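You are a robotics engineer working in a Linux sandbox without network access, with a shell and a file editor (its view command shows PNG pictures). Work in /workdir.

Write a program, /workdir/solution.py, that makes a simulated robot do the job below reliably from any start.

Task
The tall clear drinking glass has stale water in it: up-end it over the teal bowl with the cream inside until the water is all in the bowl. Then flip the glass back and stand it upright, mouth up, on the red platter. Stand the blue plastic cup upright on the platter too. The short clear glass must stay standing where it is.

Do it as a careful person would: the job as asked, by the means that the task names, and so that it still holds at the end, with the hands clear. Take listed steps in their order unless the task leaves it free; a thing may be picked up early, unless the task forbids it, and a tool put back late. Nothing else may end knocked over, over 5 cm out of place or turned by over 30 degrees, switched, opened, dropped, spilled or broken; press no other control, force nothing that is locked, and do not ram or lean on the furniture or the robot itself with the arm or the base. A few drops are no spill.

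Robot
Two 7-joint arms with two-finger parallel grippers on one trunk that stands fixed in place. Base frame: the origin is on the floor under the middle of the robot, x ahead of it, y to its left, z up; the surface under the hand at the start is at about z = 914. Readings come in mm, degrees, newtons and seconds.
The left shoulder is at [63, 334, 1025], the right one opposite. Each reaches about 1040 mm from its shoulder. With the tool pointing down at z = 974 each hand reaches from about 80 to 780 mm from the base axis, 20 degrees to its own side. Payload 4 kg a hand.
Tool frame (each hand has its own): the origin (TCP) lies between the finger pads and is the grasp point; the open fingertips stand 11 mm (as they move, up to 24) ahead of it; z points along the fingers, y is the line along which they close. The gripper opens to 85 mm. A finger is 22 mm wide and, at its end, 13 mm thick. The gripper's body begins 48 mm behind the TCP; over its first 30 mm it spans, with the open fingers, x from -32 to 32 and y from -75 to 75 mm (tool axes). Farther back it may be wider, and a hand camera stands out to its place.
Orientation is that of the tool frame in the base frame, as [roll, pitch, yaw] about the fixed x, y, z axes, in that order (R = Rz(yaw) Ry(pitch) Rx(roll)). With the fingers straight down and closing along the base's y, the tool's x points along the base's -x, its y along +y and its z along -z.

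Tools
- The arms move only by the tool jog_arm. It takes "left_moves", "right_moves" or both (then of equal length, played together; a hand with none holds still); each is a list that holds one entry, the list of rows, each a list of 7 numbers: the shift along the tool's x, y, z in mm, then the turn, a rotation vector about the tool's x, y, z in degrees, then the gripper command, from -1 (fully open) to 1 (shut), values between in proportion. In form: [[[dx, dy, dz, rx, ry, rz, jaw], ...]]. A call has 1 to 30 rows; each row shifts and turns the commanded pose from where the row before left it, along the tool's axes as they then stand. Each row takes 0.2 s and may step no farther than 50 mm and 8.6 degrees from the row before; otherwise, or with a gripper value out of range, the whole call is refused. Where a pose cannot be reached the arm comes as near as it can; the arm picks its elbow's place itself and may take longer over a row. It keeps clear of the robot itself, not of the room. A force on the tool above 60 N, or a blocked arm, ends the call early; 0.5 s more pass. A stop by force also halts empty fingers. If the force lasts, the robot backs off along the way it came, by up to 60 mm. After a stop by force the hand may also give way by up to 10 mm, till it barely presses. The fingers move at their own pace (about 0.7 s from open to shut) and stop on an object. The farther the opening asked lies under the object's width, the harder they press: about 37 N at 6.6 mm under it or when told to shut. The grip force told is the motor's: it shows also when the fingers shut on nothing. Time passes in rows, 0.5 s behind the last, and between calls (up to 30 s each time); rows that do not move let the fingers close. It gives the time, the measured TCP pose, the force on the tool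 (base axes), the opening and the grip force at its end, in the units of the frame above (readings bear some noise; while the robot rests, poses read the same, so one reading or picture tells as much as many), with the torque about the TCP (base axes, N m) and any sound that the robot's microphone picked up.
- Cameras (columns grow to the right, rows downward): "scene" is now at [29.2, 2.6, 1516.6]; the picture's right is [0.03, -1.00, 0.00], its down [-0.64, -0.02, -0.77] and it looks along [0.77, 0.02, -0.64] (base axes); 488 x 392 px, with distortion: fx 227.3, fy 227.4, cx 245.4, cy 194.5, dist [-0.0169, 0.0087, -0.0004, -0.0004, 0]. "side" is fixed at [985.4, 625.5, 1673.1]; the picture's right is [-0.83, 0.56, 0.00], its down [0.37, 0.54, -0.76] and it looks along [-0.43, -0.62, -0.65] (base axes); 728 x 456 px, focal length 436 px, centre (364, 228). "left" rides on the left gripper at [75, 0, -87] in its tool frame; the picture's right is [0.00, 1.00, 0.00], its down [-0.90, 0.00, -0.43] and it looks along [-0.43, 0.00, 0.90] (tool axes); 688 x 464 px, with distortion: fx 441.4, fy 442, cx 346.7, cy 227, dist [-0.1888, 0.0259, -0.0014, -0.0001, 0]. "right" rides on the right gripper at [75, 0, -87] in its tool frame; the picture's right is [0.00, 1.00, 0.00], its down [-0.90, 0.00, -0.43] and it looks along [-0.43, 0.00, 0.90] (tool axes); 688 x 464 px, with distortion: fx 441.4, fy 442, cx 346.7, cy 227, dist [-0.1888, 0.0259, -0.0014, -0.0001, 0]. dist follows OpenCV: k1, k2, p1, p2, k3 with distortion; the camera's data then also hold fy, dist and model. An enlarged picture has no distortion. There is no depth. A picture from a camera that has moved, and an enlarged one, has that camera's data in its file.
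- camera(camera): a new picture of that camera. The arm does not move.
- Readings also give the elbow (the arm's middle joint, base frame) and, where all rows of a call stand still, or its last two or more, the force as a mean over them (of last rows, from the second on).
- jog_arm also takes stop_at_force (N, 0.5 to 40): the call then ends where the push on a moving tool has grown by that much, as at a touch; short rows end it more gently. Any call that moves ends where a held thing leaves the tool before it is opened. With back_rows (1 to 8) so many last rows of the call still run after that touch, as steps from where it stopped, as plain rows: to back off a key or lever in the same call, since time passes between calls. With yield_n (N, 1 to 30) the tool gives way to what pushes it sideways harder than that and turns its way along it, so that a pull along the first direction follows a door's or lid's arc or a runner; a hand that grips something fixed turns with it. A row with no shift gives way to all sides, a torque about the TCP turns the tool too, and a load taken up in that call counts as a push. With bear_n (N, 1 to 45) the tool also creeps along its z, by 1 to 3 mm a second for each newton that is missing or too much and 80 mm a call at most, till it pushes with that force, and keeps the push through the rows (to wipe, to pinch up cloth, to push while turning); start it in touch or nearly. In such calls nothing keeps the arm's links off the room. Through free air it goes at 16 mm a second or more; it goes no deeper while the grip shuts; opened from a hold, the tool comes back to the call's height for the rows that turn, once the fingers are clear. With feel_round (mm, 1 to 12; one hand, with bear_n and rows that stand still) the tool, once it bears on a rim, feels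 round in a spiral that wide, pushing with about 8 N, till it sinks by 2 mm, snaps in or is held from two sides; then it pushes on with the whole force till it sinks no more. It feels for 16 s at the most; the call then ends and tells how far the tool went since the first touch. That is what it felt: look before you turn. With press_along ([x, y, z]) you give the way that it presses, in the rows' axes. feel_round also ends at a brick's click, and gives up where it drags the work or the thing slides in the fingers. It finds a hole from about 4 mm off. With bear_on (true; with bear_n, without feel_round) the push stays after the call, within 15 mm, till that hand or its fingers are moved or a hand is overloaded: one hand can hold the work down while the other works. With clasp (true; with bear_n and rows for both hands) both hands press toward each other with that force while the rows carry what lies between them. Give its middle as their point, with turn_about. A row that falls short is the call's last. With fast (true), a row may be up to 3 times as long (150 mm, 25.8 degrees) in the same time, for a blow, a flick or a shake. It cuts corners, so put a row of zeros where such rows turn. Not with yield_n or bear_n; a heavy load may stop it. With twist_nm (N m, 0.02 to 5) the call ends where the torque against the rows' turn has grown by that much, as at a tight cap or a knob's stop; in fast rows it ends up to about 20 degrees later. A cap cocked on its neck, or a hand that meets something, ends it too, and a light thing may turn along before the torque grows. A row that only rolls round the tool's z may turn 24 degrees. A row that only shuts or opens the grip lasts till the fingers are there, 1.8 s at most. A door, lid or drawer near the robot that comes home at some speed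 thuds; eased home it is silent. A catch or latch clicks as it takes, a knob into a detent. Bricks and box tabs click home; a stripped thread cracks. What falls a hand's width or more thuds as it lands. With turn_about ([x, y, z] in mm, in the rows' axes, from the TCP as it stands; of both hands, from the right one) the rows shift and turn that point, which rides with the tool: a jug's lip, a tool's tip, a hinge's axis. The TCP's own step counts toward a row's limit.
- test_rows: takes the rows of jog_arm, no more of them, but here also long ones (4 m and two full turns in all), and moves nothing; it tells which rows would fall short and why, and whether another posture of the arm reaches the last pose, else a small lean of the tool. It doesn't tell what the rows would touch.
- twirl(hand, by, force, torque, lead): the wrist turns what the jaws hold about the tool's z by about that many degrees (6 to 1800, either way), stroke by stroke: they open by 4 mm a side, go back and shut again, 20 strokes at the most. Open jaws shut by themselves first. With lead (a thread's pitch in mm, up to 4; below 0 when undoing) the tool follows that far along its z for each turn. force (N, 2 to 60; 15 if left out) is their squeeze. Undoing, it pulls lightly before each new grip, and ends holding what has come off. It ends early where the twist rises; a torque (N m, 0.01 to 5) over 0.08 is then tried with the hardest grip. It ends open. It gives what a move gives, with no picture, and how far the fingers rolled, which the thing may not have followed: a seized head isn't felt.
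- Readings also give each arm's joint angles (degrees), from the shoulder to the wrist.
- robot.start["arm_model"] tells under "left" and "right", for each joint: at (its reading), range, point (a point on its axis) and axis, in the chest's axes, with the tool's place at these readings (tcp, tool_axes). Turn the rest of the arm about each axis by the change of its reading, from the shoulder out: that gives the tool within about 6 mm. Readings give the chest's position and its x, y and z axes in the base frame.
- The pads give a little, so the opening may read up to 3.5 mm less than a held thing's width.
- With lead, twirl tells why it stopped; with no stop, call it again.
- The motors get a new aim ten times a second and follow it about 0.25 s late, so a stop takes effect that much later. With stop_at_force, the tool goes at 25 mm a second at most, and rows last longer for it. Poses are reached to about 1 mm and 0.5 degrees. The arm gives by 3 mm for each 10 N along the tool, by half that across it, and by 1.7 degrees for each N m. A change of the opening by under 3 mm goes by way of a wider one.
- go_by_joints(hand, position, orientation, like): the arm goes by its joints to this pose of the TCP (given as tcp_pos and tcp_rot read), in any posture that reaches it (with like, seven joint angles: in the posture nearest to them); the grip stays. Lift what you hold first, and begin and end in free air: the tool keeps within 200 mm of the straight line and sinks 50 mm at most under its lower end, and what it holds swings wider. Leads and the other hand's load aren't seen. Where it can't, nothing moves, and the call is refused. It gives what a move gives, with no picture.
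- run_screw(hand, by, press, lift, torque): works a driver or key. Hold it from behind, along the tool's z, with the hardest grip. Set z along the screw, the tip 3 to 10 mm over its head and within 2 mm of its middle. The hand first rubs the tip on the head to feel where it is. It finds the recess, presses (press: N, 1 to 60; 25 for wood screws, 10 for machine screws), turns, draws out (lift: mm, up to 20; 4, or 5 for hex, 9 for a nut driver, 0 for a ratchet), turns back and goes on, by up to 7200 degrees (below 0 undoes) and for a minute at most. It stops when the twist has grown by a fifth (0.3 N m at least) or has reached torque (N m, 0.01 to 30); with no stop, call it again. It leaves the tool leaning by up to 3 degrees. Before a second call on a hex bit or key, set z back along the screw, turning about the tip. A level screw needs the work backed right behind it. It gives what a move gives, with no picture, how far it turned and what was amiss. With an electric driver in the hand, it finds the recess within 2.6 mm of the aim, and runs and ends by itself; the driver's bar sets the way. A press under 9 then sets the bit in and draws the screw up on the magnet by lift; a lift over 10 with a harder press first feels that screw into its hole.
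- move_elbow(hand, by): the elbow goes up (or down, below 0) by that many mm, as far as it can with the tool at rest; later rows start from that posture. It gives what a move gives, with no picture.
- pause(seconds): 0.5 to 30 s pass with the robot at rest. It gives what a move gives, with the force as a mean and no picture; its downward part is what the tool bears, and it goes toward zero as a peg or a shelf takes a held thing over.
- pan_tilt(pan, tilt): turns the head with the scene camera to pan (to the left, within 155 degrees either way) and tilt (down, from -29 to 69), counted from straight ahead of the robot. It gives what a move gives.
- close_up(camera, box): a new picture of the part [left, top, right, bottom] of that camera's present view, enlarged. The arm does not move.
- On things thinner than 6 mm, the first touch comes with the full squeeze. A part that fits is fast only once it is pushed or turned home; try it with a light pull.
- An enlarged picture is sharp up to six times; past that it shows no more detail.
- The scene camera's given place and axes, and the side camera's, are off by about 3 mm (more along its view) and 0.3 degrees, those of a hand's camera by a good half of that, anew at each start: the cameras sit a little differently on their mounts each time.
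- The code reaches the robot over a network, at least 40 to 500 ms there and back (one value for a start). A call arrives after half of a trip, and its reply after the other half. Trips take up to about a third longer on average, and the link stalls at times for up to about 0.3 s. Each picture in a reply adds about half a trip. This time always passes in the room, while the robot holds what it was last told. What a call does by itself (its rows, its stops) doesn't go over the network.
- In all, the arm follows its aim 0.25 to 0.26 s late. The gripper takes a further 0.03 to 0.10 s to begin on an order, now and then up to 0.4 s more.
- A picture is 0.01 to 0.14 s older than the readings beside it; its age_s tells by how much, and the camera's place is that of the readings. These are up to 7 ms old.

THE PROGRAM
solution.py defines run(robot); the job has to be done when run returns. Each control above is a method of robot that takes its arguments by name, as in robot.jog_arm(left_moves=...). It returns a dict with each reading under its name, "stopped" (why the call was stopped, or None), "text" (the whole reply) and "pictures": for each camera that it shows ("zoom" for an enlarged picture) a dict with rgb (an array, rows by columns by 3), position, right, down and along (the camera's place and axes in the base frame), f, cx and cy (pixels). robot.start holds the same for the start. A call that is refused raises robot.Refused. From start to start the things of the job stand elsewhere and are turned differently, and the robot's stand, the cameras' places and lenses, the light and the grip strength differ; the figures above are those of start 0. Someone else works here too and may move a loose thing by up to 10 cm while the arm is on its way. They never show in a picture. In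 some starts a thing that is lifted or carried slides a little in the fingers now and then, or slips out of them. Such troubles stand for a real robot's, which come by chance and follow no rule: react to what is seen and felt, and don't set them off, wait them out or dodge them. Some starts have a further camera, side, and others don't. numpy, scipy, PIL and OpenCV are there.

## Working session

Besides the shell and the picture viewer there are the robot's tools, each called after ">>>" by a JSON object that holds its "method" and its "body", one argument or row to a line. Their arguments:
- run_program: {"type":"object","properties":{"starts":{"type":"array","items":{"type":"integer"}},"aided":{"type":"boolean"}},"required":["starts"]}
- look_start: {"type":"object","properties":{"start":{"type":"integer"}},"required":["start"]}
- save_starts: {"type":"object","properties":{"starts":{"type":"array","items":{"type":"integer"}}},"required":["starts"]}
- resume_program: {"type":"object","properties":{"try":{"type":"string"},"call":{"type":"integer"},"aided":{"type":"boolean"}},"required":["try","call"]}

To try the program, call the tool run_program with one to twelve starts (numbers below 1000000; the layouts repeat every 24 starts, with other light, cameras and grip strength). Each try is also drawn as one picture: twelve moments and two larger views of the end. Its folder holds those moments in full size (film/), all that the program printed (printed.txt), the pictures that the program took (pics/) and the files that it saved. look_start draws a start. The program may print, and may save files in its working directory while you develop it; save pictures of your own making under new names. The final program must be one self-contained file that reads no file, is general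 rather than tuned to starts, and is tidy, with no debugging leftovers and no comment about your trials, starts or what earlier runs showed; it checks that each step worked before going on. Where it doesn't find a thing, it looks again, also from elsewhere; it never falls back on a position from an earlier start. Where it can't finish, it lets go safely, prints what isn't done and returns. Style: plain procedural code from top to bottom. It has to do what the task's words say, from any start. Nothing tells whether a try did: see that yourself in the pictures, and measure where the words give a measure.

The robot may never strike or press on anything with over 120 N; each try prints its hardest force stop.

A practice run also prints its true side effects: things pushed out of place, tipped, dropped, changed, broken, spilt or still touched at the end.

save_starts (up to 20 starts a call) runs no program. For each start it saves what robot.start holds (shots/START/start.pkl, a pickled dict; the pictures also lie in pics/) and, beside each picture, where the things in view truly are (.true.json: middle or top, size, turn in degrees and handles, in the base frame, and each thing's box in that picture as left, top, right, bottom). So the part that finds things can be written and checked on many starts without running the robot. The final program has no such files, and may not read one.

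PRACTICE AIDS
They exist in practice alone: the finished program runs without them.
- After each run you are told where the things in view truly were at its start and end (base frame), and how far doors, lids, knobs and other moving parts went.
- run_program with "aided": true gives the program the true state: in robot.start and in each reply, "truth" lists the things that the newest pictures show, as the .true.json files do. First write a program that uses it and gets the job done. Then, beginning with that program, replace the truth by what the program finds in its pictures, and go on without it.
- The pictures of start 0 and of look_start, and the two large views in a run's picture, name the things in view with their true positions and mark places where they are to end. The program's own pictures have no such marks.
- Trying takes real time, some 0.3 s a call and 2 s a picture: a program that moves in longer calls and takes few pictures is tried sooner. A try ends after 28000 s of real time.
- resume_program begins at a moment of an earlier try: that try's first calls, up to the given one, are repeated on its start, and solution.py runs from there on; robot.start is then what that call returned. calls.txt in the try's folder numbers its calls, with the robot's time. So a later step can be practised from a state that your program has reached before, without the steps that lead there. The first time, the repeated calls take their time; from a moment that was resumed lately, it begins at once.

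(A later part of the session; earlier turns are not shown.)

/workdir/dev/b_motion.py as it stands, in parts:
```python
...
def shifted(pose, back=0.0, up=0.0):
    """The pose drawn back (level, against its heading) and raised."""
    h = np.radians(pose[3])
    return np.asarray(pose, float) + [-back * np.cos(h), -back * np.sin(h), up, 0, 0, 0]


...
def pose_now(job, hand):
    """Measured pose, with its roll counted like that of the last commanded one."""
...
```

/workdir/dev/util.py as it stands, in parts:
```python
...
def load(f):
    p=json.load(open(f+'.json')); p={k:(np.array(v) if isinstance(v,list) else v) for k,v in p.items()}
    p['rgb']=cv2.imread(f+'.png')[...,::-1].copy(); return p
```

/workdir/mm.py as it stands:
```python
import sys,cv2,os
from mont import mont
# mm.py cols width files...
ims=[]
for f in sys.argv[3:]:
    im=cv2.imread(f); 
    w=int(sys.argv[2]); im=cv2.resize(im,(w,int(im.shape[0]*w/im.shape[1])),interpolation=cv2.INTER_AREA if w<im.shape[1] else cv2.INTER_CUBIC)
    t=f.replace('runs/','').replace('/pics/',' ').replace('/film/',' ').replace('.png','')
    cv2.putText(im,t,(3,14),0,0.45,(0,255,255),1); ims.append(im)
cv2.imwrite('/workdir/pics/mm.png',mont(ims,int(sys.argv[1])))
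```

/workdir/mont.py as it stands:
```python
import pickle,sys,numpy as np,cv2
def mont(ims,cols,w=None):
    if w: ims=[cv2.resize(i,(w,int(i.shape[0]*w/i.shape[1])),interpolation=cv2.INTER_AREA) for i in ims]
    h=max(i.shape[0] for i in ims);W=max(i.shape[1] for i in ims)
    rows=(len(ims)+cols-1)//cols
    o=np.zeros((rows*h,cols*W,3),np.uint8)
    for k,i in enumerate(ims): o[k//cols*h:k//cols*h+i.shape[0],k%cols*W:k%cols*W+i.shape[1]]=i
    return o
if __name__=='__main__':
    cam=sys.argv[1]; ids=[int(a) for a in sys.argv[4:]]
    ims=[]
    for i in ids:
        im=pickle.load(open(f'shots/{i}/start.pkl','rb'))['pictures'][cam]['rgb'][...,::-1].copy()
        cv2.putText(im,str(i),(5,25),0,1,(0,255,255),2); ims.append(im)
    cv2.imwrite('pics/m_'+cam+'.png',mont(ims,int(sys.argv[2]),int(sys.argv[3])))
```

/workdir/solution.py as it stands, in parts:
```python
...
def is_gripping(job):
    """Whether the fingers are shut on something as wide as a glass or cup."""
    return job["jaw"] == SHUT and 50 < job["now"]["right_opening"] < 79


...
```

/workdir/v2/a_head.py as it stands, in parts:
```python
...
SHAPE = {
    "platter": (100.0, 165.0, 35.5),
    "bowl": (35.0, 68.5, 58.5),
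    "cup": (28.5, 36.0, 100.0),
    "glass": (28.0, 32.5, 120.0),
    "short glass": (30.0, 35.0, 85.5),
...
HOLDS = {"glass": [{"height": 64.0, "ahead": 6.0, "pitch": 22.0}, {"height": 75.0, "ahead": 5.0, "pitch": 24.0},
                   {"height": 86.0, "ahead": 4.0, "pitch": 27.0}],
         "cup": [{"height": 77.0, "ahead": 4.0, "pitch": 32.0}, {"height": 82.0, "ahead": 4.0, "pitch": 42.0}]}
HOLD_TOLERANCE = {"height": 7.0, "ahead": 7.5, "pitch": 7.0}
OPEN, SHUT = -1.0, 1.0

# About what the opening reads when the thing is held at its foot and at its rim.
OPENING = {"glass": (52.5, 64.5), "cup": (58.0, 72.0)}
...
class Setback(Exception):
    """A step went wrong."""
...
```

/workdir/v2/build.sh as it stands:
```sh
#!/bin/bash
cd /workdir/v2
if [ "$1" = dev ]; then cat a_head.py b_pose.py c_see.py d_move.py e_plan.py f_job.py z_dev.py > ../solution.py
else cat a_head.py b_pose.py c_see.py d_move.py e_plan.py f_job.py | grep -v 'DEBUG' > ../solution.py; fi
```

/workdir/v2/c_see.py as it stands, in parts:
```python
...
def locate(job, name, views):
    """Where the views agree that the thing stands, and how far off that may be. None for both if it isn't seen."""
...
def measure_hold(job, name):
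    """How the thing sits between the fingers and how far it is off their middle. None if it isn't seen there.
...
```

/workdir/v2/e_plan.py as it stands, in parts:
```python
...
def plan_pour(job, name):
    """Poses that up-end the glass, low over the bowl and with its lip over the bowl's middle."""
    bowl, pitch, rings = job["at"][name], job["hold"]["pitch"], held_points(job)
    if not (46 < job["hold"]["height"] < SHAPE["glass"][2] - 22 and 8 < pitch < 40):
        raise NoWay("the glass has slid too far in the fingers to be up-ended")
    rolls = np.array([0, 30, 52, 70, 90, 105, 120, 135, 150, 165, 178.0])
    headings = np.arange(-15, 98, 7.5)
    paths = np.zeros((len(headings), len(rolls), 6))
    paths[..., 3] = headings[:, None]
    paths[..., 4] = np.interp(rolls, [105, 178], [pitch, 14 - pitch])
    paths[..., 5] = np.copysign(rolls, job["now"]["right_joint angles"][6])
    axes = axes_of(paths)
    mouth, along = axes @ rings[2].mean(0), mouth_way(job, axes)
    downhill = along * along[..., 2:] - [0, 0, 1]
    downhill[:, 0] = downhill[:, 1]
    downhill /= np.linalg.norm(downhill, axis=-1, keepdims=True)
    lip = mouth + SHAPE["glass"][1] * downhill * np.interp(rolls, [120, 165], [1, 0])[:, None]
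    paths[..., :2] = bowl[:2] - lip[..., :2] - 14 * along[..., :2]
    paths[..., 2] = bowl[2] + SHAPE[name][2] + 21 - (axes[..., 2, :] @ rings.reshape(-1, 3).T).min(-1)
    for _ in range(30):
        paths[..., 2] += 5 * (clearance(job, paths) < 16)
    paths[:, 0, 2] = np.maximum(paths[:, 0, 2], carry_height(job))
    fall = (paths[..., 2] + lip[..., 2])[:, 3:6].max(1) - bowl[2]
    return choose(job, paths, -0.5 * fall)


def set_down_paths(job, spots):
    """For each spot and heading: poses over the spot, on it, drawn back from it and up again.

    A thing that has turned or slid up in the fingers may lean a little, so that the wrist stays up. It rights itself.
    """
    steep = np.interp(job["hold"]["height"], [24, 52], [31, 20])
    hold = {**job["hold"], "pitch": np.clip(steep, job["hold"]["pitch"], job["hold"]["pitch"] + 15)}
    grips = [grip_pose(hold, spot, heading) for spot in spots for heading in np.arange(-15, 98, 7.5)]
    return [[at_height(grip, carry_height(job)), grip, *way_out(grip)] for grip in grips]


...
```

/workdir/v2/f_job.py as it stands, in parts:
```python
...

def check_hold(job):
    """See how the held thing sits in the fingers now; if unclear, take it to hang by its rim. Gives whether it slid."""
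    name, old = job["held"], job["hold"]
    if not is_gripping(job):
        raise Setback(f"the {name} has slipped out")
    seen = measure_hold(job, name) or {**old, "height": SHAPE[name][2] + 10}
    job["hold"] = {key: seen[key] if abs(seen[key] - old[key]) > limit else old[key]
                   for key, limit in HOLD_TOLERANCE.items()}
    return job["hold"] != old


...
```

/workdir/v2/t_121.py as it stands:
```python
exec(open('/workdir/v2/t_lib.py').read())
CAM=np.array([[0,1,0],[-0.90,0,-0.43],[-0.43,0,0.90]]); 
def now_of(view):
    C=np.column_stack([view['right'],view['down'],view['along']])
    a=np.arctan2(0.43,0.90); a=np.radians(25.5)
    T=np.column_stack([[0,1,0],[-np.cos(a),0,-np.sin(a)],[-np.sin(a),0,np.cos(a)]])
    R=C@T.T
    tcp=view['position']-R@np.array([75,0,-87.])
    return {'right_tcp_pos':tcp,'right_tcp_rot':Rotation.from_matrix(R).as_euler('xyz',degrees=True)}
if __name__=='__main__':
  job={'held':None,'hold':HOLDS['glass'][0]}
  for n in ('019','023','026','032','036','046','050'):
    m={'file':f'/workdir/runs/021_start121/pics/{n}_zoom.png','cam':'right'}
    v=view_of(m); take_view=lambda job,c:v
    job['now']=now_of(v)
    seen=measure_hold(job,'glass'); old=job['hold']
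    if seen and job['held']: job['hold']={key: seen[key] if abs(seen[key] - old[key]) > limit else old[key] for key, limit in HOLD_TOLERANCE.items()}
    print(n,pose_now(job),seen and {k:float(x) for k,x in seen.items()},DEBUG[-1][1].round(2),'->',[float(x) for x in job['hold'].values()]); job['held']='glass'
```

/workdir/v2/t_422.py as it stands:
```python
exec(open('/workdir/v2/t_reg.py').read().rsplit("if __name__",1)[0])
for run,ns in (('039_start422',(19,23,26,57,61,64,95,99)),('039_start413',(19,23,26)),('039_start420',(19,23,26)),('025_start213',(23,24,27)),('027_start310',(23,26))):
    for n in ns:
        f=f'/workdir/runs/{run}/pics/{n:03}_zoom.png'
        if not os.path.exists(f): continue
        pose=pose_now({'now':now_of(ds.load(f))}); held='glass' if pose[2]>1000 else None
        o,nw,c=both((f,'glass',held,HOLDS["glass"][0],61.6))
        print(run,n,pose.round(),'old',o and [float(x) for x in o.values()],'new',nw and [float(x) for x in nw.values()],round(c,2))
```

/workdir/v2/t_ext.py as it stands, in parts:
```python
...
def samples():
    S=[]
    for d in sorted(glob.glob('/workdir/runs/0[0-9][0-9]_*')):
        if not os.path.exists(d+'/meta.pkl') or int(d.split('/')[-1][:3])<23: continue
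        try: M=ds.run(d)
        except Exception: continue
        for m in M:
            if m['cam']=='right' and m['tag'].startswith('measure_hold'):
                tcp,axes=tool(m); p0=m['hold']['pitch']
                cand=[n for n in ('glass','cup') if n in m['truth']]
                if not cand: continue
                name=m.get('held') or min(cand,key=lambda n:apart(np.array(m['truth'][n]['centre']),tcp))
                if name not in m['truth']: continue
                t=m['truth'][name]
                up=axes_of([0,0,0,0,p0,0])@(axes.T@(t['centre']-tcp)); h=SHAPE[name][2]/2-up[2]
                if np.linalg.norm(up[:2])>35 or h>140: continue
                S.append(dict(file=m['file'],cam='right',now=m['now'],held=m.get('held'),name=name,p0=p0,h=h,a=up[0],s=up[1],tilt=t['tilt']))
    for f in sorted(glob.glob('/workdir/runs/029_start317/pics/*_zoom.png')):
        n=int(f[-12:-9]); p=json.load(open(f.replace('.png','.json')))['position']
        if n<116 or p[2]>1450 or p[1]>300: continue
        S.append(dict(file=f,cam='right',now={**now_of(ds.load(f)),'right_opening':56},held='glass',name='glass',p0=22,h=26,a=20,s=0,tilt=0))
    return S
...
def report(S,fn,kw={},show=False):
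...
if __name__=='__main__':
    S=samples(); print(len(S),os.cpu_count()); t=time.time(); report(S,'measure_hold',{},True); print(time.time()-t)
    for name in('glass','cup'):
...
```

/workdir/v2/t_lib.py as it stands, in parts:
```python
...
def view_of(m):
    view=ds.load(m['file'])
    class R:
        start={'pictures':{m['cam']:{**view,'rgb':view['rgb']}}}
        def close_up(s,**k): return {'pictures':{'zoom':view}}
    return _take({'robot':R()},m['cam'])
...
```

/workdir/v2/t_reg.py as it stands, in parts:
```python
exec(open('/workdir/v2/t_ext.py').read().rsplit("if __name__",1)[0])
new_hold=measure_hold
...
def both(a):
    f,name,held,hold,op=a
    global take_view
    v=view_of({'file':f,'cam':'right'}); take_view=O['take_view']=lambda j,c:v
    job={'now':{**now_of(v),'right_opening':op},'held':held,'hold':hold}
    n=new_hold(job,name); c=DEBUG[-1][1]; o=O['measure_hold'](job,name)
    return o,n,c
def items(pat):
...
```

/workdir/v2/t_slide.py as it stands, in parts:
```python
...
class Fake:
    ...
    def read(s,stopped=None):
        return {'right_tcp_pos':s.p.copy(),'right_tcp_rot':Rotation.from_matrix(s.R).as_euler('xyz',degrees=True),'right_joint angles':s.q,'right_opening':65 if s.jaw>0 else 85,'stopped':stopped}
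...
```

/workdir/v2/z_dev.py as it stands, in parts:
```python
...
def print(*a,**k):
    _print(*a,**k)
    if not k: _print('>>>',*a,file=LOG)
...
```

```bash
cd /workdir; v2/build.sh; cp solution.py v2/solution_040.py; md5sum solution.py; awk 'length>120' solution.py; grep -c DEBUG solution.py; sed -n '/^def measure_hold/,/^# ----/p' solution.py; python v2/t_plan.py 0 0 | grep -c "| ok"
```

```text
a0d09b20ab6cdffcf81baa6e421b6747  solution.py
0
def measure_hold(job, name):
    """How the thing sits between the fingers and how far it is off their middle. None if it isn't seen there.

    The rim of a thing that has slid up leaves the top of the picture; that part counts as neither seen nor missing.
    The height of a hold has to suit the fingers' opening, and the lower a thing hangs, the less it can have tilted.
    """
    view, (tcp, axes), usual = take_view(job, "right"), tool(job), job["hold"]
    edges, height, play = edge_field(view, name, 150), SHAPE[name][2], 3.0 if job["held"] else 7.5
    heights = np.arange(24, height + 17, 2) if job["held"] else usual["height"] + np.arange(-10, 11, 2)
    feet = np.array(list(itertools.product(np.arange(-9, 25, 1.5), np.arange(-play, play + 1, 1.5), -heights)))
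    rims, floors = (on_wall(name, feet, np.linspace(0, 2 * np.pi, 25), share) for share in (1.0, 0.04))
    misfit = np.abs(np.interp(-feet[:, 2], [0, height], OPENING[name]) - job["now"]["right_opening"])
    doubt = 0.05 * np.maximum(misfit - 4, 0) if job["held"] else 0
    steadiness = np.interp(-feet[:, 2] / height, [0.6, 1.0], [0.007, 0.025])
    fits = []
    for pitch in usual["pitch"] + np.arange(-15, 16, 3):
        turn = axes_of([0, 0, 0, 0, pitch, 0]) @ axes.T
        level = {**view, **{key: turn @ view[key] for key in ("right", "down", "along")},
                 "position": turn @ (view["position"] - tcp)}
        score = (0.62 * (along_edges(level, edges, rims) + 0.45 * (project(level, rims).imag < 0).mean(1))
                 + 0.19 * (along_edges(level, edges, floors) + along_sides(level, edges, name, feet))
                 - doubt - steadiness * abs(pitch - usual["pitch"]))
        fits.append((score.max(), pitch, *feet[score.argmax()]))
    clearness, pitch, ahead, aside, depth = max(fits)
    return {"height": -depth, "ahead": ahead, "pitch": pitch, "aside": aside} if clearness > 0.36 else None


# ---------------------------------------------------------------- moving
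24
```

>>> {"method": "run_program", "body": {
  "starts": [500,501,502,503,504,505,506,507,508,509,510,511]
}}

```text
start 500: the program ran to its end; ended at 170 s after 89 calls; force stops 0; side effects: none; picture: runs/040_start500/film.png
truly, at the start (base frame, mm): water glass middle [453.0, -170.0, 974.0], turned -135.0 degrees; soup bowl middle [637.0, -307.0, 944.0], turned -88.0 degrees; red platter middle [733.0, 78.0, 933.0], turned -140.0 degrees; plastic cup middle [534.0, -66.0, 964.0], turned 170.0 degrees; short glass middle [778.0, -226.0, 957.0], turned -135.0 degrees
truly, at the end (base frame, mm): water glass middle [770.0, 104.0, 980.0], turned -135.0 degrees; soup bowl middle [637.0, -307.0, 944.0], turned -88.0 degrees; red platter middle [733.0, 78.0, 933.0], turned -140.0 degrees; plastic cup middle [695.0, 47.0, 970.0], turned 175.0 degrees; short glass middle [778.0, -226.0, 957.0], turned -135.0 degrees
truly, parts that move: wide top drawer slides from 0 (shut) to 453 (open) mm: 0 at the start, 0 to 0 on the way, 0 at the end
Done: the water is in the bowl, and the glass and the cup stand on the platter.

start 501: the program ran to its end; ended at 158 s after 89 calls; force stops 0; side effects: none; picture: runs/040_start501/film.png
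truly, at the start (base frame, mm): water glass middle [523.0, -99.0, 974.0], turned -135.0 degrees; soup bowl middle [716.0, -231.0, 944.0], turned -138.0 degrees; red platter middle [771.0, 136.0, 933.0], turned 121.0 degrees; plastic cup middle [597.0, -41.0, 964.0], turned 140.0 degrees; short glass middle [849.0, -156.0, 957.0], turned -135.0 degrees
truly, at the end (base frame, mm): water glass middle [808.0, 164.0, 980.0], turned -138.0 degrees; soup bowl middle [716.0, -231.0, 944.0], turned -138.0 degrees; red platter middle [771.0, 136.0, 933.0], turned 121.0 degrees; plastic cup middle [729.0, 105.0, 970.0], turned 141.0 degrees; short glass middle [849.0, -156.0, 957.0], turned -135.0 degrees
truly, parts that move: wide top drawer slides from 0 (shut) to 453 (open) mm: 0 at the start, 0 to 0 on the way, 0 at the end
Done: the water is in the bowl, and the glass and the cup stand on the platter.

start 502: the program ran to its end; ended at 206 s after 121 calls; force stops 0; side effects: none; picture: runs/040_start502/film.png
truly, at the start (base frame, mm): water glass middle [453.0, -99.0, 974.0], turned -135.0 degrees; soup bowl middle [591.0, -140.0, 944.0], turned 44.0 degrees; red platter middle [757.0, 134.0, 933.0], turned -135.0 degrees; plastic cup middle [525.0, -18.0, 964.0], turned -177.0 degrees; short glass middle [778.0, -156.0, 957.0], turned -135.0 degrees
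truly, at the end (base frame, mm): water glass middle [799.0, 172.0, 980.0], turned -143.0 degrees; soup bowl middle [591.0, -140.0, 944.0], turned 44.0 degrees; red platter middle [757.0, 134.0, 933.0], turned -135.0 degrees; plastic cup middle [720.0, 105.0, 970.0], turned 173.0 degrees; short glass middle [778.0, -156.0, 957.0], turned -135.0 degrees
truly, parts that move: wide top drawer slides from 0 (shut) to 453 (open) mm: 0 at the start, 0 to 0 on the way, 0 at the end
Setback: the glass has slid too far in the fingers to be up-ended
Done: the water is in the bowl, and the glass and the cup stand on the platter.

start 503: the program ran to its end; ended at 141 s after 89 calls; force stops 0; side effects: none; picture: runs/040_start503/film.png
truly, at the start (base frame, mm): water glass middle [417.0, -134.0, 974.0], turned -135.0 degrees; soup bowl middle [554.0, -177.0, 944.0], turned 134.0 degrees; red platter middle [721.0, 99.0, 933.0], turned -135.0 degrees; plastic cup middle [459.0, 35.0, 964.0], turned -51.0 degrees; short glass middle [742.0, -191.0, 957.0], turned -135.0 degrees
truly, at the end (base frame, mm): water glass middle [773.0, 114.0, 980.0], turned -151.0 degrees; soup bowl middle [554.0, -177.0, 944.0], turned 134.0 degrees; red platter middle [721.0, 99.0, 933.0], turned -135.0 degrees; plastic cup middle [679.0, 79.0, 970.0], turned -68.0 degrees; short glass middle [742.0, -191.0, 957.0], turned -135.0 degrees
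truly, parts that move: wide top drawer slides from 0 (shut) to 453 (open) mm: 0 at the start, 0 to 0 on the way, 0 at the end
Done: the water is in the bowl, and the glass and the cup stand on the platter.

start 504: the program ran to its end; ended at 150 s after 89 calls; force stops 0; side effects: none; picture: runs/040_start504/film.png
truly, at the start (base frame, mm): water glass middle [417.0, -134.0, 974.0], turned -135.0 degrees; soup bowl middle [586.0, -295.0, 944.0], turned 26.0 degrees; red platter middle [671.0, 149.0, 933.0], turned -127.0 degrees; plastic cup middle [534.0, -74.0, 964.0], turned -140.0 degrees; short glass middle [742.0, -191.0, 957.0], turned -135.0 degrees
truly, at the end (base frame, mm): water glass middle [699.0, 192.0, 980.0], turned -129.0 degrees; soup bowl middle [586.0, -295.0, 944.0], turned 26.0 degrees; red platter middle [671.0, 149.0, 933.0], turned -127.0 degrees; plastic cup middle [650.0, 106.0, 970.0], turned -127.0 degrees; short glass middle [742.0, -191.0, 957.0], turned -135.0 degrees
truly, parts that move: wide top drawer slides from 0 (shut) to 453 (open) mm: 0 at the start, 0 to 0 on the way, 0 at the end
Done: the water is in the bowl, and the glass and the cup stand on the platter.

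start 505: the program ran to its end; ended at 174 s after 90 calls; force stops 0; side effects: none; picture: runs/040_start505/film.png
truly, at the start (base frame, mm): water glass middle [488.0, -64.0, 974.0], turned -135.0 degrees; soup bowl middle [605.0, -147.0, 944.0], turned -119.0 degrees; red platter middle [792.0, 170.0, 933.0], turned -135.0 degrees; plastic cup middle [544.0, 22.0, 964.0], turned 158.0 degrees; short glass middle [813.0, -120.0, 957.0], turned -135.0 degrees
truly, at the end (base frame, mm): water glass middle [840.0, 189.0, 980.0], turned -143.0 degrees; soup bowl middle [605.0, -147.0, 944.0], turned -118.0 degrees; red platter middle [792.0, 170.0, 933.0], turned -135.0 degrees; plastic cup middle [745.0, 156.0, 970.0], turned 145.0 degrees; short glass middle [813.0, -120.0, 957.0], turned -135.0 degrees
truly, parts that move: wide top drawer slides from 0 (shut) to 453 (open) mm: 0 at the start, 0 to 0 on the way, 0 at the end
Done: the water is in the bowl, and the glass and the cup stand on the platter.

start 506: the program ran to its end; ended at 160 s after 89 calls; force stops 0; side effects: none; picture: runs/040_start506/film.png
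truly, at the start (base frame, mm): water glass middle [453.0, -99.0, 974.0], turned -135.0 degrees; soup bowl middle [595.0, -182.0, 944.0], turned 157.0 degrees; red platter middle [779.0, 132.0, 933.0], turned -136.0 degrees; plastic cup middle [523.0, -15.0, 964.0], turned 178.0 degrees; short glass middle [778.0, -155.0, 957.0], turned -135.0 degrees
truly, at the end (base frame, mm): water glass middle [828.0, 152.0, 980.0], turned -148.0 degrees; soup bowl middle [595.0, -182.0, 944.0], turned 157.0 degrees; red platter middle [779.0, 132.0, 933.0], turned -136.0 degrees; plastic cup middle [733.0, 115.0, 970.0], turned 170.0 degrees; short glass middle [778.0, -155.0, 957.0], turned -135.0 degrees
truly, parts that move: wide top drawer slides from 0 (shut) to 453 (open) mm: 0 at the start, 0 to 0 on the way, 0 at the end
Done: the water is in the bowl, and the glass and the cup stand on the platter.

start 507: the program ran to its end; ended at 190 s after 121 calls; force stops 0; side effects: none; picture: runs/040_start507/film.png
truly, at the start (base frame, mm): water glass middle [417.0, -64.0, 974.0], turned -135.0 degrees; soup bowl middle [601.0, -209.0, 944.0], turned 156.0 degrees; red platter middle [721.0, 170.0, 933.0], turned -135.0 degrees; plastic cup middle [525.0, 39.0, 964.0], turned -110.0 degrees; short glass middle [742.0, -120.0, 957.0], turned -135.0 degrees
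truly, at the end (base frame, mm): water glass middle [760.0, 205.0, 980.0], turned -145.0 degrees; soup bowl middle [601.0, -209.0, 944.0], turned 156.0 degrees; red platter middle [721.0, 170.0, 933.0], turned -135.0 degrees; plastic cup middle [684.0, 141.0, 970.0], turned -115.0 degrees; short glass middle [742.0, -120.0, 957.0], turned -135.0 degrees
truly, parts that move: wide top drawer slides from 0 (shut) to 453 (open) mm: 0 at the start, 0 to 0 on the way, 0 at the end
Setback: the glass has slid too far in the fingers to be up-ended
Done: the water is in the bowl, and the glass and the cup stand on the platter.

start 508: the program ran to its end; ended at 193 s after 121 calls; force stops 0; side effects: none; picture: runs/040_start508/film.png
truly, at the start (base frame, mm): water glass middle [417.0, -64.0, 974.0], turned -135.0 degrees; soup bowl middle [522.0, -140.0, 944.0], turned -124.0 degrees; red platter middle [704.0, 193.0, 933.0], turned 48.0 degrees; plastic cup middle [388.0, 70.0, 964.0], turned 43.0 degrees; short glass middle [742.0, -120.0, 957.0], turned -135.0 degrees
truly, at the end (base frame, mm): water glass middle [752.0, 212.0, 980.0], turned 163.0 degrees; soup bowl middle [522.0, -140.0, 944.0], turned -124.0 degrees; red platter middle [704.0, 193.0, 933.0], turned 48.0 degrees; plastic cup middle [658.0, 179.0, 970.0], turned 19.0 degrees; short glass middle [742.0, -120.0, 957.0], turned -135.0 degrees
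truly, parts that move: wide top drawer slides from 0 (shut) to 453 (open) mm: 0 at the start, 0 to 0 on the way, 0 at the end
Setback: the glass has slid too far in the fingers to be up-ended
Done: the water is in the bowl, and the glass and the cup stand on the platter.

start 509: the program ran to its end; ended at 211 s after 135 calls; force stops 0; side effects: none; picture: runs/040_start509/film.png
truly, at the start (base frame, mm): water glass middle [453.0, -99.0, 974.0], turned -135.0 degrees; soup bowl middle [640.0, -237.0, 944.0], turned 90.0 degrees; red platter middle [745.0, 168.0, 933.0], turned -50.0 degrees; plastic cup middle [618.0, -41.0, 964.0], turned -45.0 degrees; short glass middle [778.0, -156.0, 957.0], turned -135.0 degrees
truly, at the end (base frame, mm): water glass middle [765.0, 198.0, 980.0], turned -142.0 degrees; soup bowl middle [640.0, -237.0, 944.0], turned 90.0 degrees; red platter middle [745.0, 168.0, 933.0], turned -50.0 degrees; plastic cup middle [708.0, 137.0, 970.0], turned -50.0 degrees; short glass middle [778.0, -156.0, 957.0], turned -135.0 degrees
truly, parts that move: wide top drawer slides from 0 (shut) to 453 (open) mm: 0 at the start, 0 to 0 on the way, 0 at the end
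Setback: the glass or the bowl shifted before the pour
Setback: the glass or the bowl shifted before the pour
Setback: the glass or the bowl shifted before the pour
Setback: the glass is not where it was put down
Done: the water is in the bowl, and the glass and the cup stand on the platter.

start 510: the program ran to its end; ended at 191 s after 102 calls; force stops 0; side effects: none; picture: runs/040_start510/film.png
truly, at the start (base frame, mm): water glass middle [417.0, -134.0, 974.0], turned -135.0 degrees; soup bowl middle [581.0, -249.0, 944.0], turned -38.0 degrees; red platter middle [693.0, 125.0, 933.0], turned -48.0 degrees; plastic cup middle [518.0, -54.0, 964.0], turned 140.0 degrees; short glass middle [742.0, -191.0, 957.0], turned -135.0 degrees
truly, at the end (base frame, mm): water glass middle [735.0, 157.0, 980.0], turned -136.0 degrees; soup bowl middle [581.0, -249.0, 944.0], turned -38.0 degrees; red platter middle [693.0, 125.0, 933.0], turned -48.0 degrees; plastic cup middle [659.0, 93.0, 970.0], turned 140.0 degrees; short glass middle [742.0, -191.0, 957.0], turned -135.0 degrees
truly, parts that move: wide top drawer slides from 0 (shut) to 453 (open) mm: 0 at the start, 0 to 0 on the way, 0 at the end
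Setback: the cup is no longer in front of the fingers
Done: the water is in the bowl, and the glass and the cup stand on the platter.

start 511: the program ran to its end; ended at 155 s after 89 calls; force stops 0; side effects: none; picture: runs/040_start511/film.png
truly, at the start (base frame, mm): water glass middle [453.0, -99.0, 974.0], turned -135.0 degrees; soup bowl middle [632.0, -201.0, 944.0], turned 147.0 degrees; red platter middle [757.0, 134.0, 933.0], turned -135.0 degrees; plastic cup middle [475.0, 68.0, 964.0], turned -139.0 degrees; short glass middle [778.0, -155.0, 957.0], turned -135.0 degrees
truly, at the end (base frame, mm): water glass middle [801.0, 151.0, 980.0], turned -148.0 degrees; soup bowl middle [632.0, -201.0, 944.0], turned 147.0 degrees; red platter middle [757.0, 134.0, 933.0], turned -135.0 degrees; plastic cup middle [709.0, 119.0, 970.0], turned -157.0 degrees; short glass middle [778.0, -155.0, 957.0], turned -135.0 degrees
truly, parts that move: wide top drawer slides from 0 (shut) to 453 (open) mm: 0 at the start, 0 to 0 on the way, 0 at the end
Done: the water is in the bowl, and the glass and the cup stand on the platter.
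```

```bash
cd /workdir; cat > v2/t_509.py <<'EOF'
exec(open('/workdir/v2/t_reg.py').read().rsplit("if __name__",1)[0])
import subprocess
run=sys.argv[1]; hold=dict(HOLDS['glass'][0]); fs=[]
for it in items(run):
    f=it[0]
    if it[1]!='glass' or not it[2]: continue
    pose=pose_now({'now':now_of(ds.load(f))})
    o,nw,c=both((f,'glass','glass',hold,58.))
    if nw: hold={k:nw[k] if abs(nw[k]-hold[k])>l else hold[k] for k,l in HOLD_TOLERANCE.items()}
    print(f[-12:-9],pose.round(),'old',o and [float(x) for x in o.values()],'new',nw and [float(x) for x in nw.values()],round(c,2),'->',[float(x) for x in hold.values()]); fs.append(f[9:])
subprocess.run(['python','mm.py','5','300']+fs[:15])
EOF
python v2/t_509.py 040_start509; for r in 040_start510 039_start417 029_start321; do python - <<EOF
import glob,json
exec(open('/workdir/v2/t_reg.py').read().rsplit("if __name__",1)[0])
for it in items('$r'):
    if it[1]=='cup' and it[5]=='neg':
        v=view_of({'file':it[0],'cam':'right'}); pose=pose_now({'now':now_of(v)}); aim=shifted(pose,-58*np.cos(np.radians(pose[4]))-4)[:3]; aim[2]=914
        print(it[0][14:],'aim',aim[:2],'seen',locate({'at':{'cup':aim}},'cup',[v]))
EOF
done
```

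```text
023 [ 451. -102. 1112.   65.   22.    0.] old [64.0, 4.5, 25.0, -1.5] new [64.0, 4.5, 25.0, -1.5] 0.56 -> [64.0, 6.0, 22.0]
026 [ 616. -221. 1112.   53.   22.    0.] old [64.0, 4.5, 22.0, 0.0] new [64.0, 4.5, 22.0, 0.0] 0.57 -> [64.0, 6.0, 22.0]
031 [ 584. -186. 1073.   52.   22.   52.] old [58.0, 9.0, 22.0, 0.0] new [56.0, 3.0, 19.0, -1.5] 0.54 -> [56.0, 6.0, 22.0]
040 [ 615. -222. 1103.   52.   22.    0.] old [48.0, 7.5, 19.0, -1.5] new [52.0, 16.5, 22.0, 0.0] 0.55 -> [56.0, 16.5, 22.0]
046 [ 613. -222. 1098.   53.   22.    0.] old [48.0, 7.5, 19.0, -1.5] new [48.0, 7.5, 19.0, -1.5] 0.55 -> [48.0, 7.5, 22.0]
051 [ 576. -177. 1062.   52.   22.   52.] old [48.0, 7.5, 19.0, -1.5] new [50.0, 15.0, 22.0, 1.5] 0.49 -> [48.0, 7.5, 22.0]
060 [ 609. -229. 1097.   52.   22.    0.] old [48.0, 7.5, 19.0, -1.5] new [52.0, 16.5, 22.0, 0.0] 0.56 -> [48.0, 16.5, 22.0]
065 [ 568. -184. 1063.   52.   22.   52.] old [48.0, 7.5, 19.0, -1.5] new [48.0, 7.5, 19.0, -1.5] 0.5 -> [48.0, 7.5, 22.0]
075 [ 615. -223. 1095.   52.   22.    0.] old [48.0, 10.5, 19.0, 0.0] new [50.0, 16.5, 22.0, 0.0] 0.52 -> [48.0, 16.5, 22.0]
081 [ 607. -229. 1097.   52.   22.   -0.] old [48.0, 10.5, 19.0, -3.0] new [50.0, 16.5, 22.0, 0.0] 0.52 -> [48.0, 16.5, 22.0]
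086 [ 568. -182. 1063.   52.   22.   52.] old [48.0, 10.5, 19.0, 3.0] new [48.0, 12.0, 19.0, 3.0] 0.51 -> [48.0, 16.5, 22.0]
095 [ 640. -231. 1105.   52.   -8.  178.] old [48.0, 10.5, 19.0, 0.0] new [48.0, 10.5, 19.0, 0.0] 0.45 -> [48.0, 16.5, 22.0]
099 [ 608. -230. 1112.   52.   22.   -0.] old None new [30.0, 22.5, 25.0, -3.0] 0.44 -> [30.0, 16.5, 22.0]
105 [ 763.  198. 1081.   60.   28.   -0.] old None new [26.0, 10.5, 22.0, -1.5] 0.51 -> [30.0, 16.5, 22.0]
040_start510/pics/081_zoom.png aim [518.1 -53.1] seen (array([508.3,  12. , 914. ]), np.float64(2.401457324763216))
040_start510/pics/097_zoom.png aim [508.1  11.7] seen (array([508.9,  11. , 914. ]), np.float64(2.0125113494172764))
039_start417/pics/081_zoom.png aim [603.2 -26.8] seen (array([524.3,  31.1, 914. ]), np.float64(2.4343886526890017))
039_start417/pics/097_zoom.png aim [525.1  28.5] seen (array([525.8,  30.2, 914. ]), np.float64(2.0177611231908847))
029_start321/pics/081_zoom.png aim [600.  -32.8] seen (array([614.6, -91.5, 914. ]), np.float64(1.9535460262849935))
029_start321/pics/097_zoom.png aim [613.9 -93.5] seen (array([615.6, -91.3, 914. ]), np.float64(2.0396329524913264))
```

View /workdir/pics/mm.png

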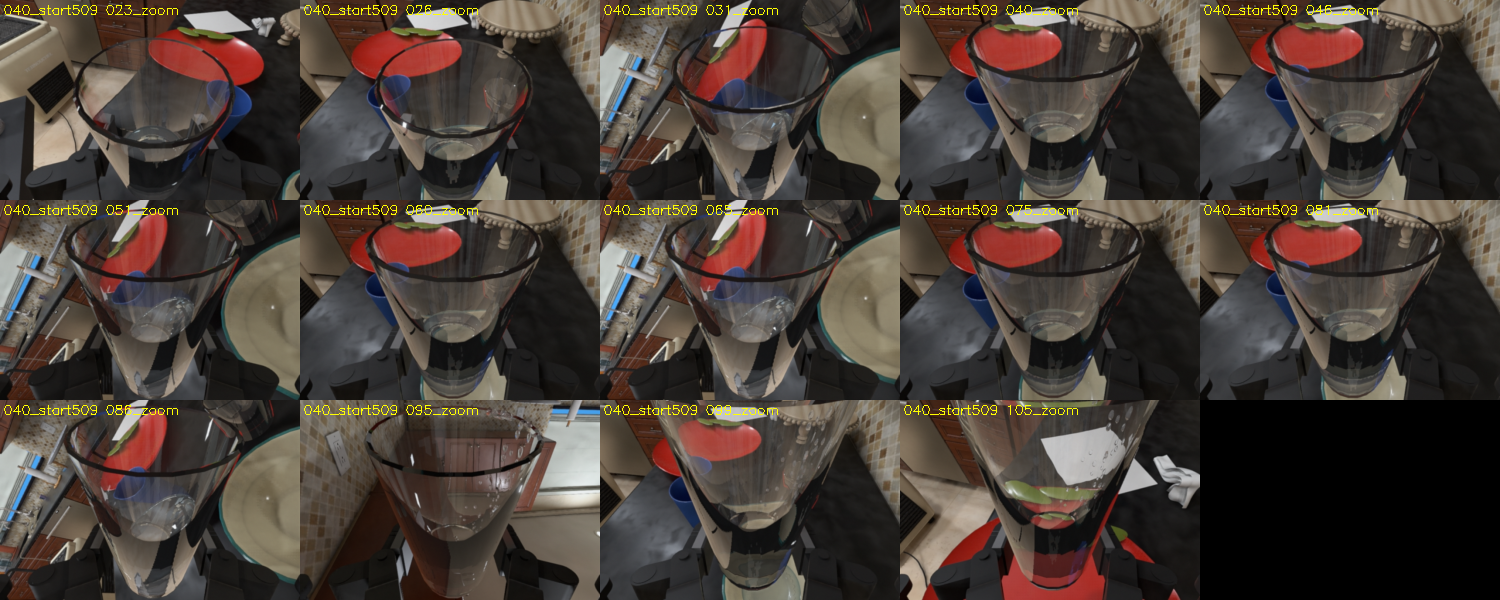

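```bash
cd /workdir; python - <<'EOF'
s=open('v2/c_see.py').read()
old='''    doubt = 0.05 * np.maximum(misfit - 4, 0) if job["held"] else 0
'''
new='''    doubt = 0.05 * np.maximum(misfit - 4, 0) + 0.0025 * np.abs(feet[:, 0] - usual["ahead"]) if job["held"] else 0
'''
assert old in s
s=s.replace(old,new)
old=s[s.index("    The height of a hold has to suit"):s.index('    """\n    view, (tcp, axes), usual')]
s=s.replace(old,'''    The height of a hold has to suit the fingers' opening. Of like fits the one nearest to the known hold is taken,
    and the lower a thing hangs, the less it can have tilted.
''')
open('v2/c_see.py','w').write(s)
s=open('v2/e_plan.py').read()
assert '46 < job["hold"]["height"]' in s
open('v2/e_plan.py','w').write(s.replace('46 < job["hold"]["height"]','52 < job["hold"]["height"]'))
s=open('v2/t_ext.py').read()
s=s.replace("int(d.split('/')[-1][:3])<23: continue","int(d.split('/')[-1][:3]) not in (23,28,30): continue").replace("report(S,'measure_hold',{},True)","report(S,'measure_hold')")
open('v2/t_ext.py','w').write(s)
EOF
python v2/t_509.py 040_start509 | sed 's/old.*new/new/' | cut -c1-4,45-; python v2/t_509.py 038_start403 | sed 's/old.*new/new/' | cut -c1-4,45-; python v2/t_ext.py | head -10; python v2/t_422.py | sed 's/old.*new/new/' | head -6 | cut -c1-16,50-
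```

```text
023 w [64.0, 4.5, 25.0, -1.5] 0.55 -> [64.0, 6.0, 22.0]
026 w [64.0, 4.5, 22.0, 0.0] 0.57 -> [64.0, 6.0, 22.0]
031 w [56.0, 3.0, 19.0, -1.5] 0.54 -> [56.0, 6.0, 22.0]
040 w [48.0, 7.5, 19.0, -1.5] 0.54 -> [48.0, 6.0, 22.0]
046 w [48.0, 7.5, 19.0, -1.5] 0.55 -> [48.0, 6.0, 22.0]
051 w [48.0, 7.5, 19.0, -1.5] 0.47 -> [48.0, 6.0, 22.0]
060 w [48.0, 7.5, 19.0, -1.5] 0.54 -> [48.0, 6.0, 22.0]
065 w [48.0, 7.5, 19.0, -1.5] 0.5 -> [48.0, 6.0, 22.0]
075 w [48.0, 12.0, 19.0, 0.0] 0.49 -> [48.0, 6.0, 22.0]
081 w [50.0, 16.5, 22.0, 0.0] 0.5 -> [48.0, 16.5, 22.0]
086 w [48.0, 12.0, 19.0, 3.0] 0.5 -> [48.0, 16.5, 22.0]
095 w [48.0, 10.5, 19.0, 0.0] 0.43 -> [48.0, 16.5, 22.0]
099 w [30.0, 16.5, 22.0, -3.0] 0.43 -> [30.0, 16.5, 22.0]
105 w [28.0, 12.0, 22.0, -1.5] 0.5 -> [30.0, 16.5, 22.0]
023 w [68.0, 12.0, 22.0, 1.5] 0.61 -> [64.0, 6.0, 22.0]
026 w [68.0, 10.5, 22.0, 1.5] 0.66 -> [64.0, 6.0, 22.0]
031 w [68.0, 15.0, 22.0, 1.5] 0.6 -> [64.0, 15.0, 22.0]
041 w [68.0, 15.0, 16.0, 0.0] 0.59 -> [64.0, 15.0, 22.0]
047 w [68.0, 16.5, 19.0, 1.5] 0.58 -> [64.0, 15.0, 22.0]
052 w [72.0, 22.5, 22.0, 0.0] 0.58 -> [72.0, 15.0, 22.0]
061 w [68.0, 16.5, 19.0, 1.5] 0.57 -> [72.0, 15.0, 22.0]
065 w [64.0, 16.5, 19.0, 0.0] 0.58 -> [64.0, 15.0, 22.0]
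072 w [60.0, 18.0, 16.0, 0.0] 0.65 -> [64.0, 15.0, 22.0]
158 2
measure_hold {}
  glass open n6 none 0 |h|>6: 0 |h|>12: 0 |a|>6 0 |p|>7: 0 clear min 0.47 10% 0.47 med 0.51
  glass low  n52 none 0 |h|>6: 4 |h|>12: 0 |a|>6 10 |p|>7: 1 clear min 0.37 10% 0.39 med 0.47
  glass mid  n36 none 3 |h|>6: 0 |h|>12: 0 |a|>6 0 |p|>7: 0 clear min 0.31 10% 0.51 med 0.60
  glass deep n23 none 0 |h|>6: 0 |h|>12: 0 |a|>6 0 |p|>7: 0 clear min 0.54 10% 0.56 med 0.63
  cup   open n5 none 0 |h|>6: 0 |h|>12: 0 |a|>6 0 |p|>7: 0 clear min 0.77 10% 0.78 med 0.82
  cup   low  n14 none 0 |h|>6: 0 |h|>12: 0 |a|>6 0 |p|>7: 0 clear min 0.68 10% 0.69 med 0.74
  cup   mid  n13 none 0 |h|>6: 0 |h|>12: 0 |a|>6 0 |p|>7: 0 clear min 0.77 10% 0.78 med 0.83
  cup   deep n9 none 0 |h|>6: 2 |h|>12: 0 |a|>6 3 |p|>7: 0 clear min 0.75 10% 0.75 med 0.77
039_start422 19 ew [68.0, 10.5, 25.0, 1.5] 0.49
039_start422 23  0.] new [118.0, 4.5, 22.0, 3.0] 0.41
039_start422 26  0.] new [118.0, 3.0, 22.0, 1.5] 0.36
039_start422 57 ew [66.0, 3.0, 22.0, 3.0] 0.49
039_start422 61 -0.] new [104.0, 3.0, 22.0, 1.5] 0.42
039_start422 64 -0.] new [104.0, 4.5, 22.0, 1.5] 0.49
```

```bash
cd /workdir; python - <<'EOF'
s=open('v2/f_job.py').read()
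old=s[s.index("def check_hold("):s.index('    job["hold"] = {key: seen[key]')]
new='''def check_hold(job):
    """See how the held thing sits in the fingers now; if unclear, go by their opening. Gives whether it slid."""
    name, old = job["held"], job["hold"]
    if not is_gripping(job):
        raise Setback(f"the {name} has slipped out")
    felt = np.interp(job["now"]["right_opening"], OPENING[name], [8, SHAPE[name][2] + 8])
    seen = measure_hold(job, name) or {**old, "height": max(felt, LOWEST_HOLD)}
'''
open('v2/f_job.py','w').write(s.replace(old,new))
s=open('v2/a_head.py').read()
s=s.replace('HOLD_TOLERANCE = {"height": 7.0, "ahead": 7.5, "pitch": 7.0}\n','HOLD_TOLERANCE = {"height": 7.0, "ahead": 7.5, "pitch": 7.0}\nLOWEST_HOLD = 24.0\n')
open('v2/a_head.py','w').write(s)
s=open('v2/c_see.py').read()
open('v2/c_see.py','w').write(s.replace('np.arange(24, height + 17, 2)','np.arange(LOWEST_HOLD, height + 17, 2)'))
s=open('v2/e_plan.py').read()
open('v2/e_plan.py','w').write(s.replace('[24, 52], [31, 20]','[LOWEST_HOLD, 52], [31, 20]'))
EOF
v2/build.sh; cp solution.py v2/solution_041.py; md5sum solution.py; awk 'length>120' solution.py; grep -c DEBUG solution.py; diff v2/solution_040.py solution.py | grep '^>' ; python v2/t_plan.py 0 0 | grep -c "| ok"; timeout 300 python v2/t_slide.py 0 7 2 | tail -1
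```

```text
86cd12bcb754e1124f51cc7a00e28c34  solution.py
0
> LOWEST_HOLD = 24.0
>     The height of a hold has to suit the fingers' opening. Of like fits the one nearest to the known hold is taken,
>     and the lower a thing hangs, the less it can have tilted.
>     heights = np.arange(LOWEST_HOLD, height + 17, 2) if job["held"] else usual["height"] + np.arange(-10, 11, 2)
>     doubt = 0.05 * np.maximum(misfit - 4, 0) + 0.0025 * np.abs(feet[:, 0] - usual["ahead"]) if job["held"] else 0
>     if not (52 < job["hold"]["height"] < SHAPE["glass"][2] - 22 and 8 < pitch < 40):
>     steep = np.interp(job["hold"]["height"], [LOWEST_HOLD, 52], [31, 20])
>     """See how the held thing sits in the fingers now; if unclear, go by their opening. Gives whether it slid."""
>     felt = np.interp(job["now"]["right_opening"], OPENING[name], [8, SHAPE[name][2] + 8])
>     seen = measure_hold(job, name) or {**old, "height": max(felt, LOWEST_HOLD)}
24
bad 0 of 48
```

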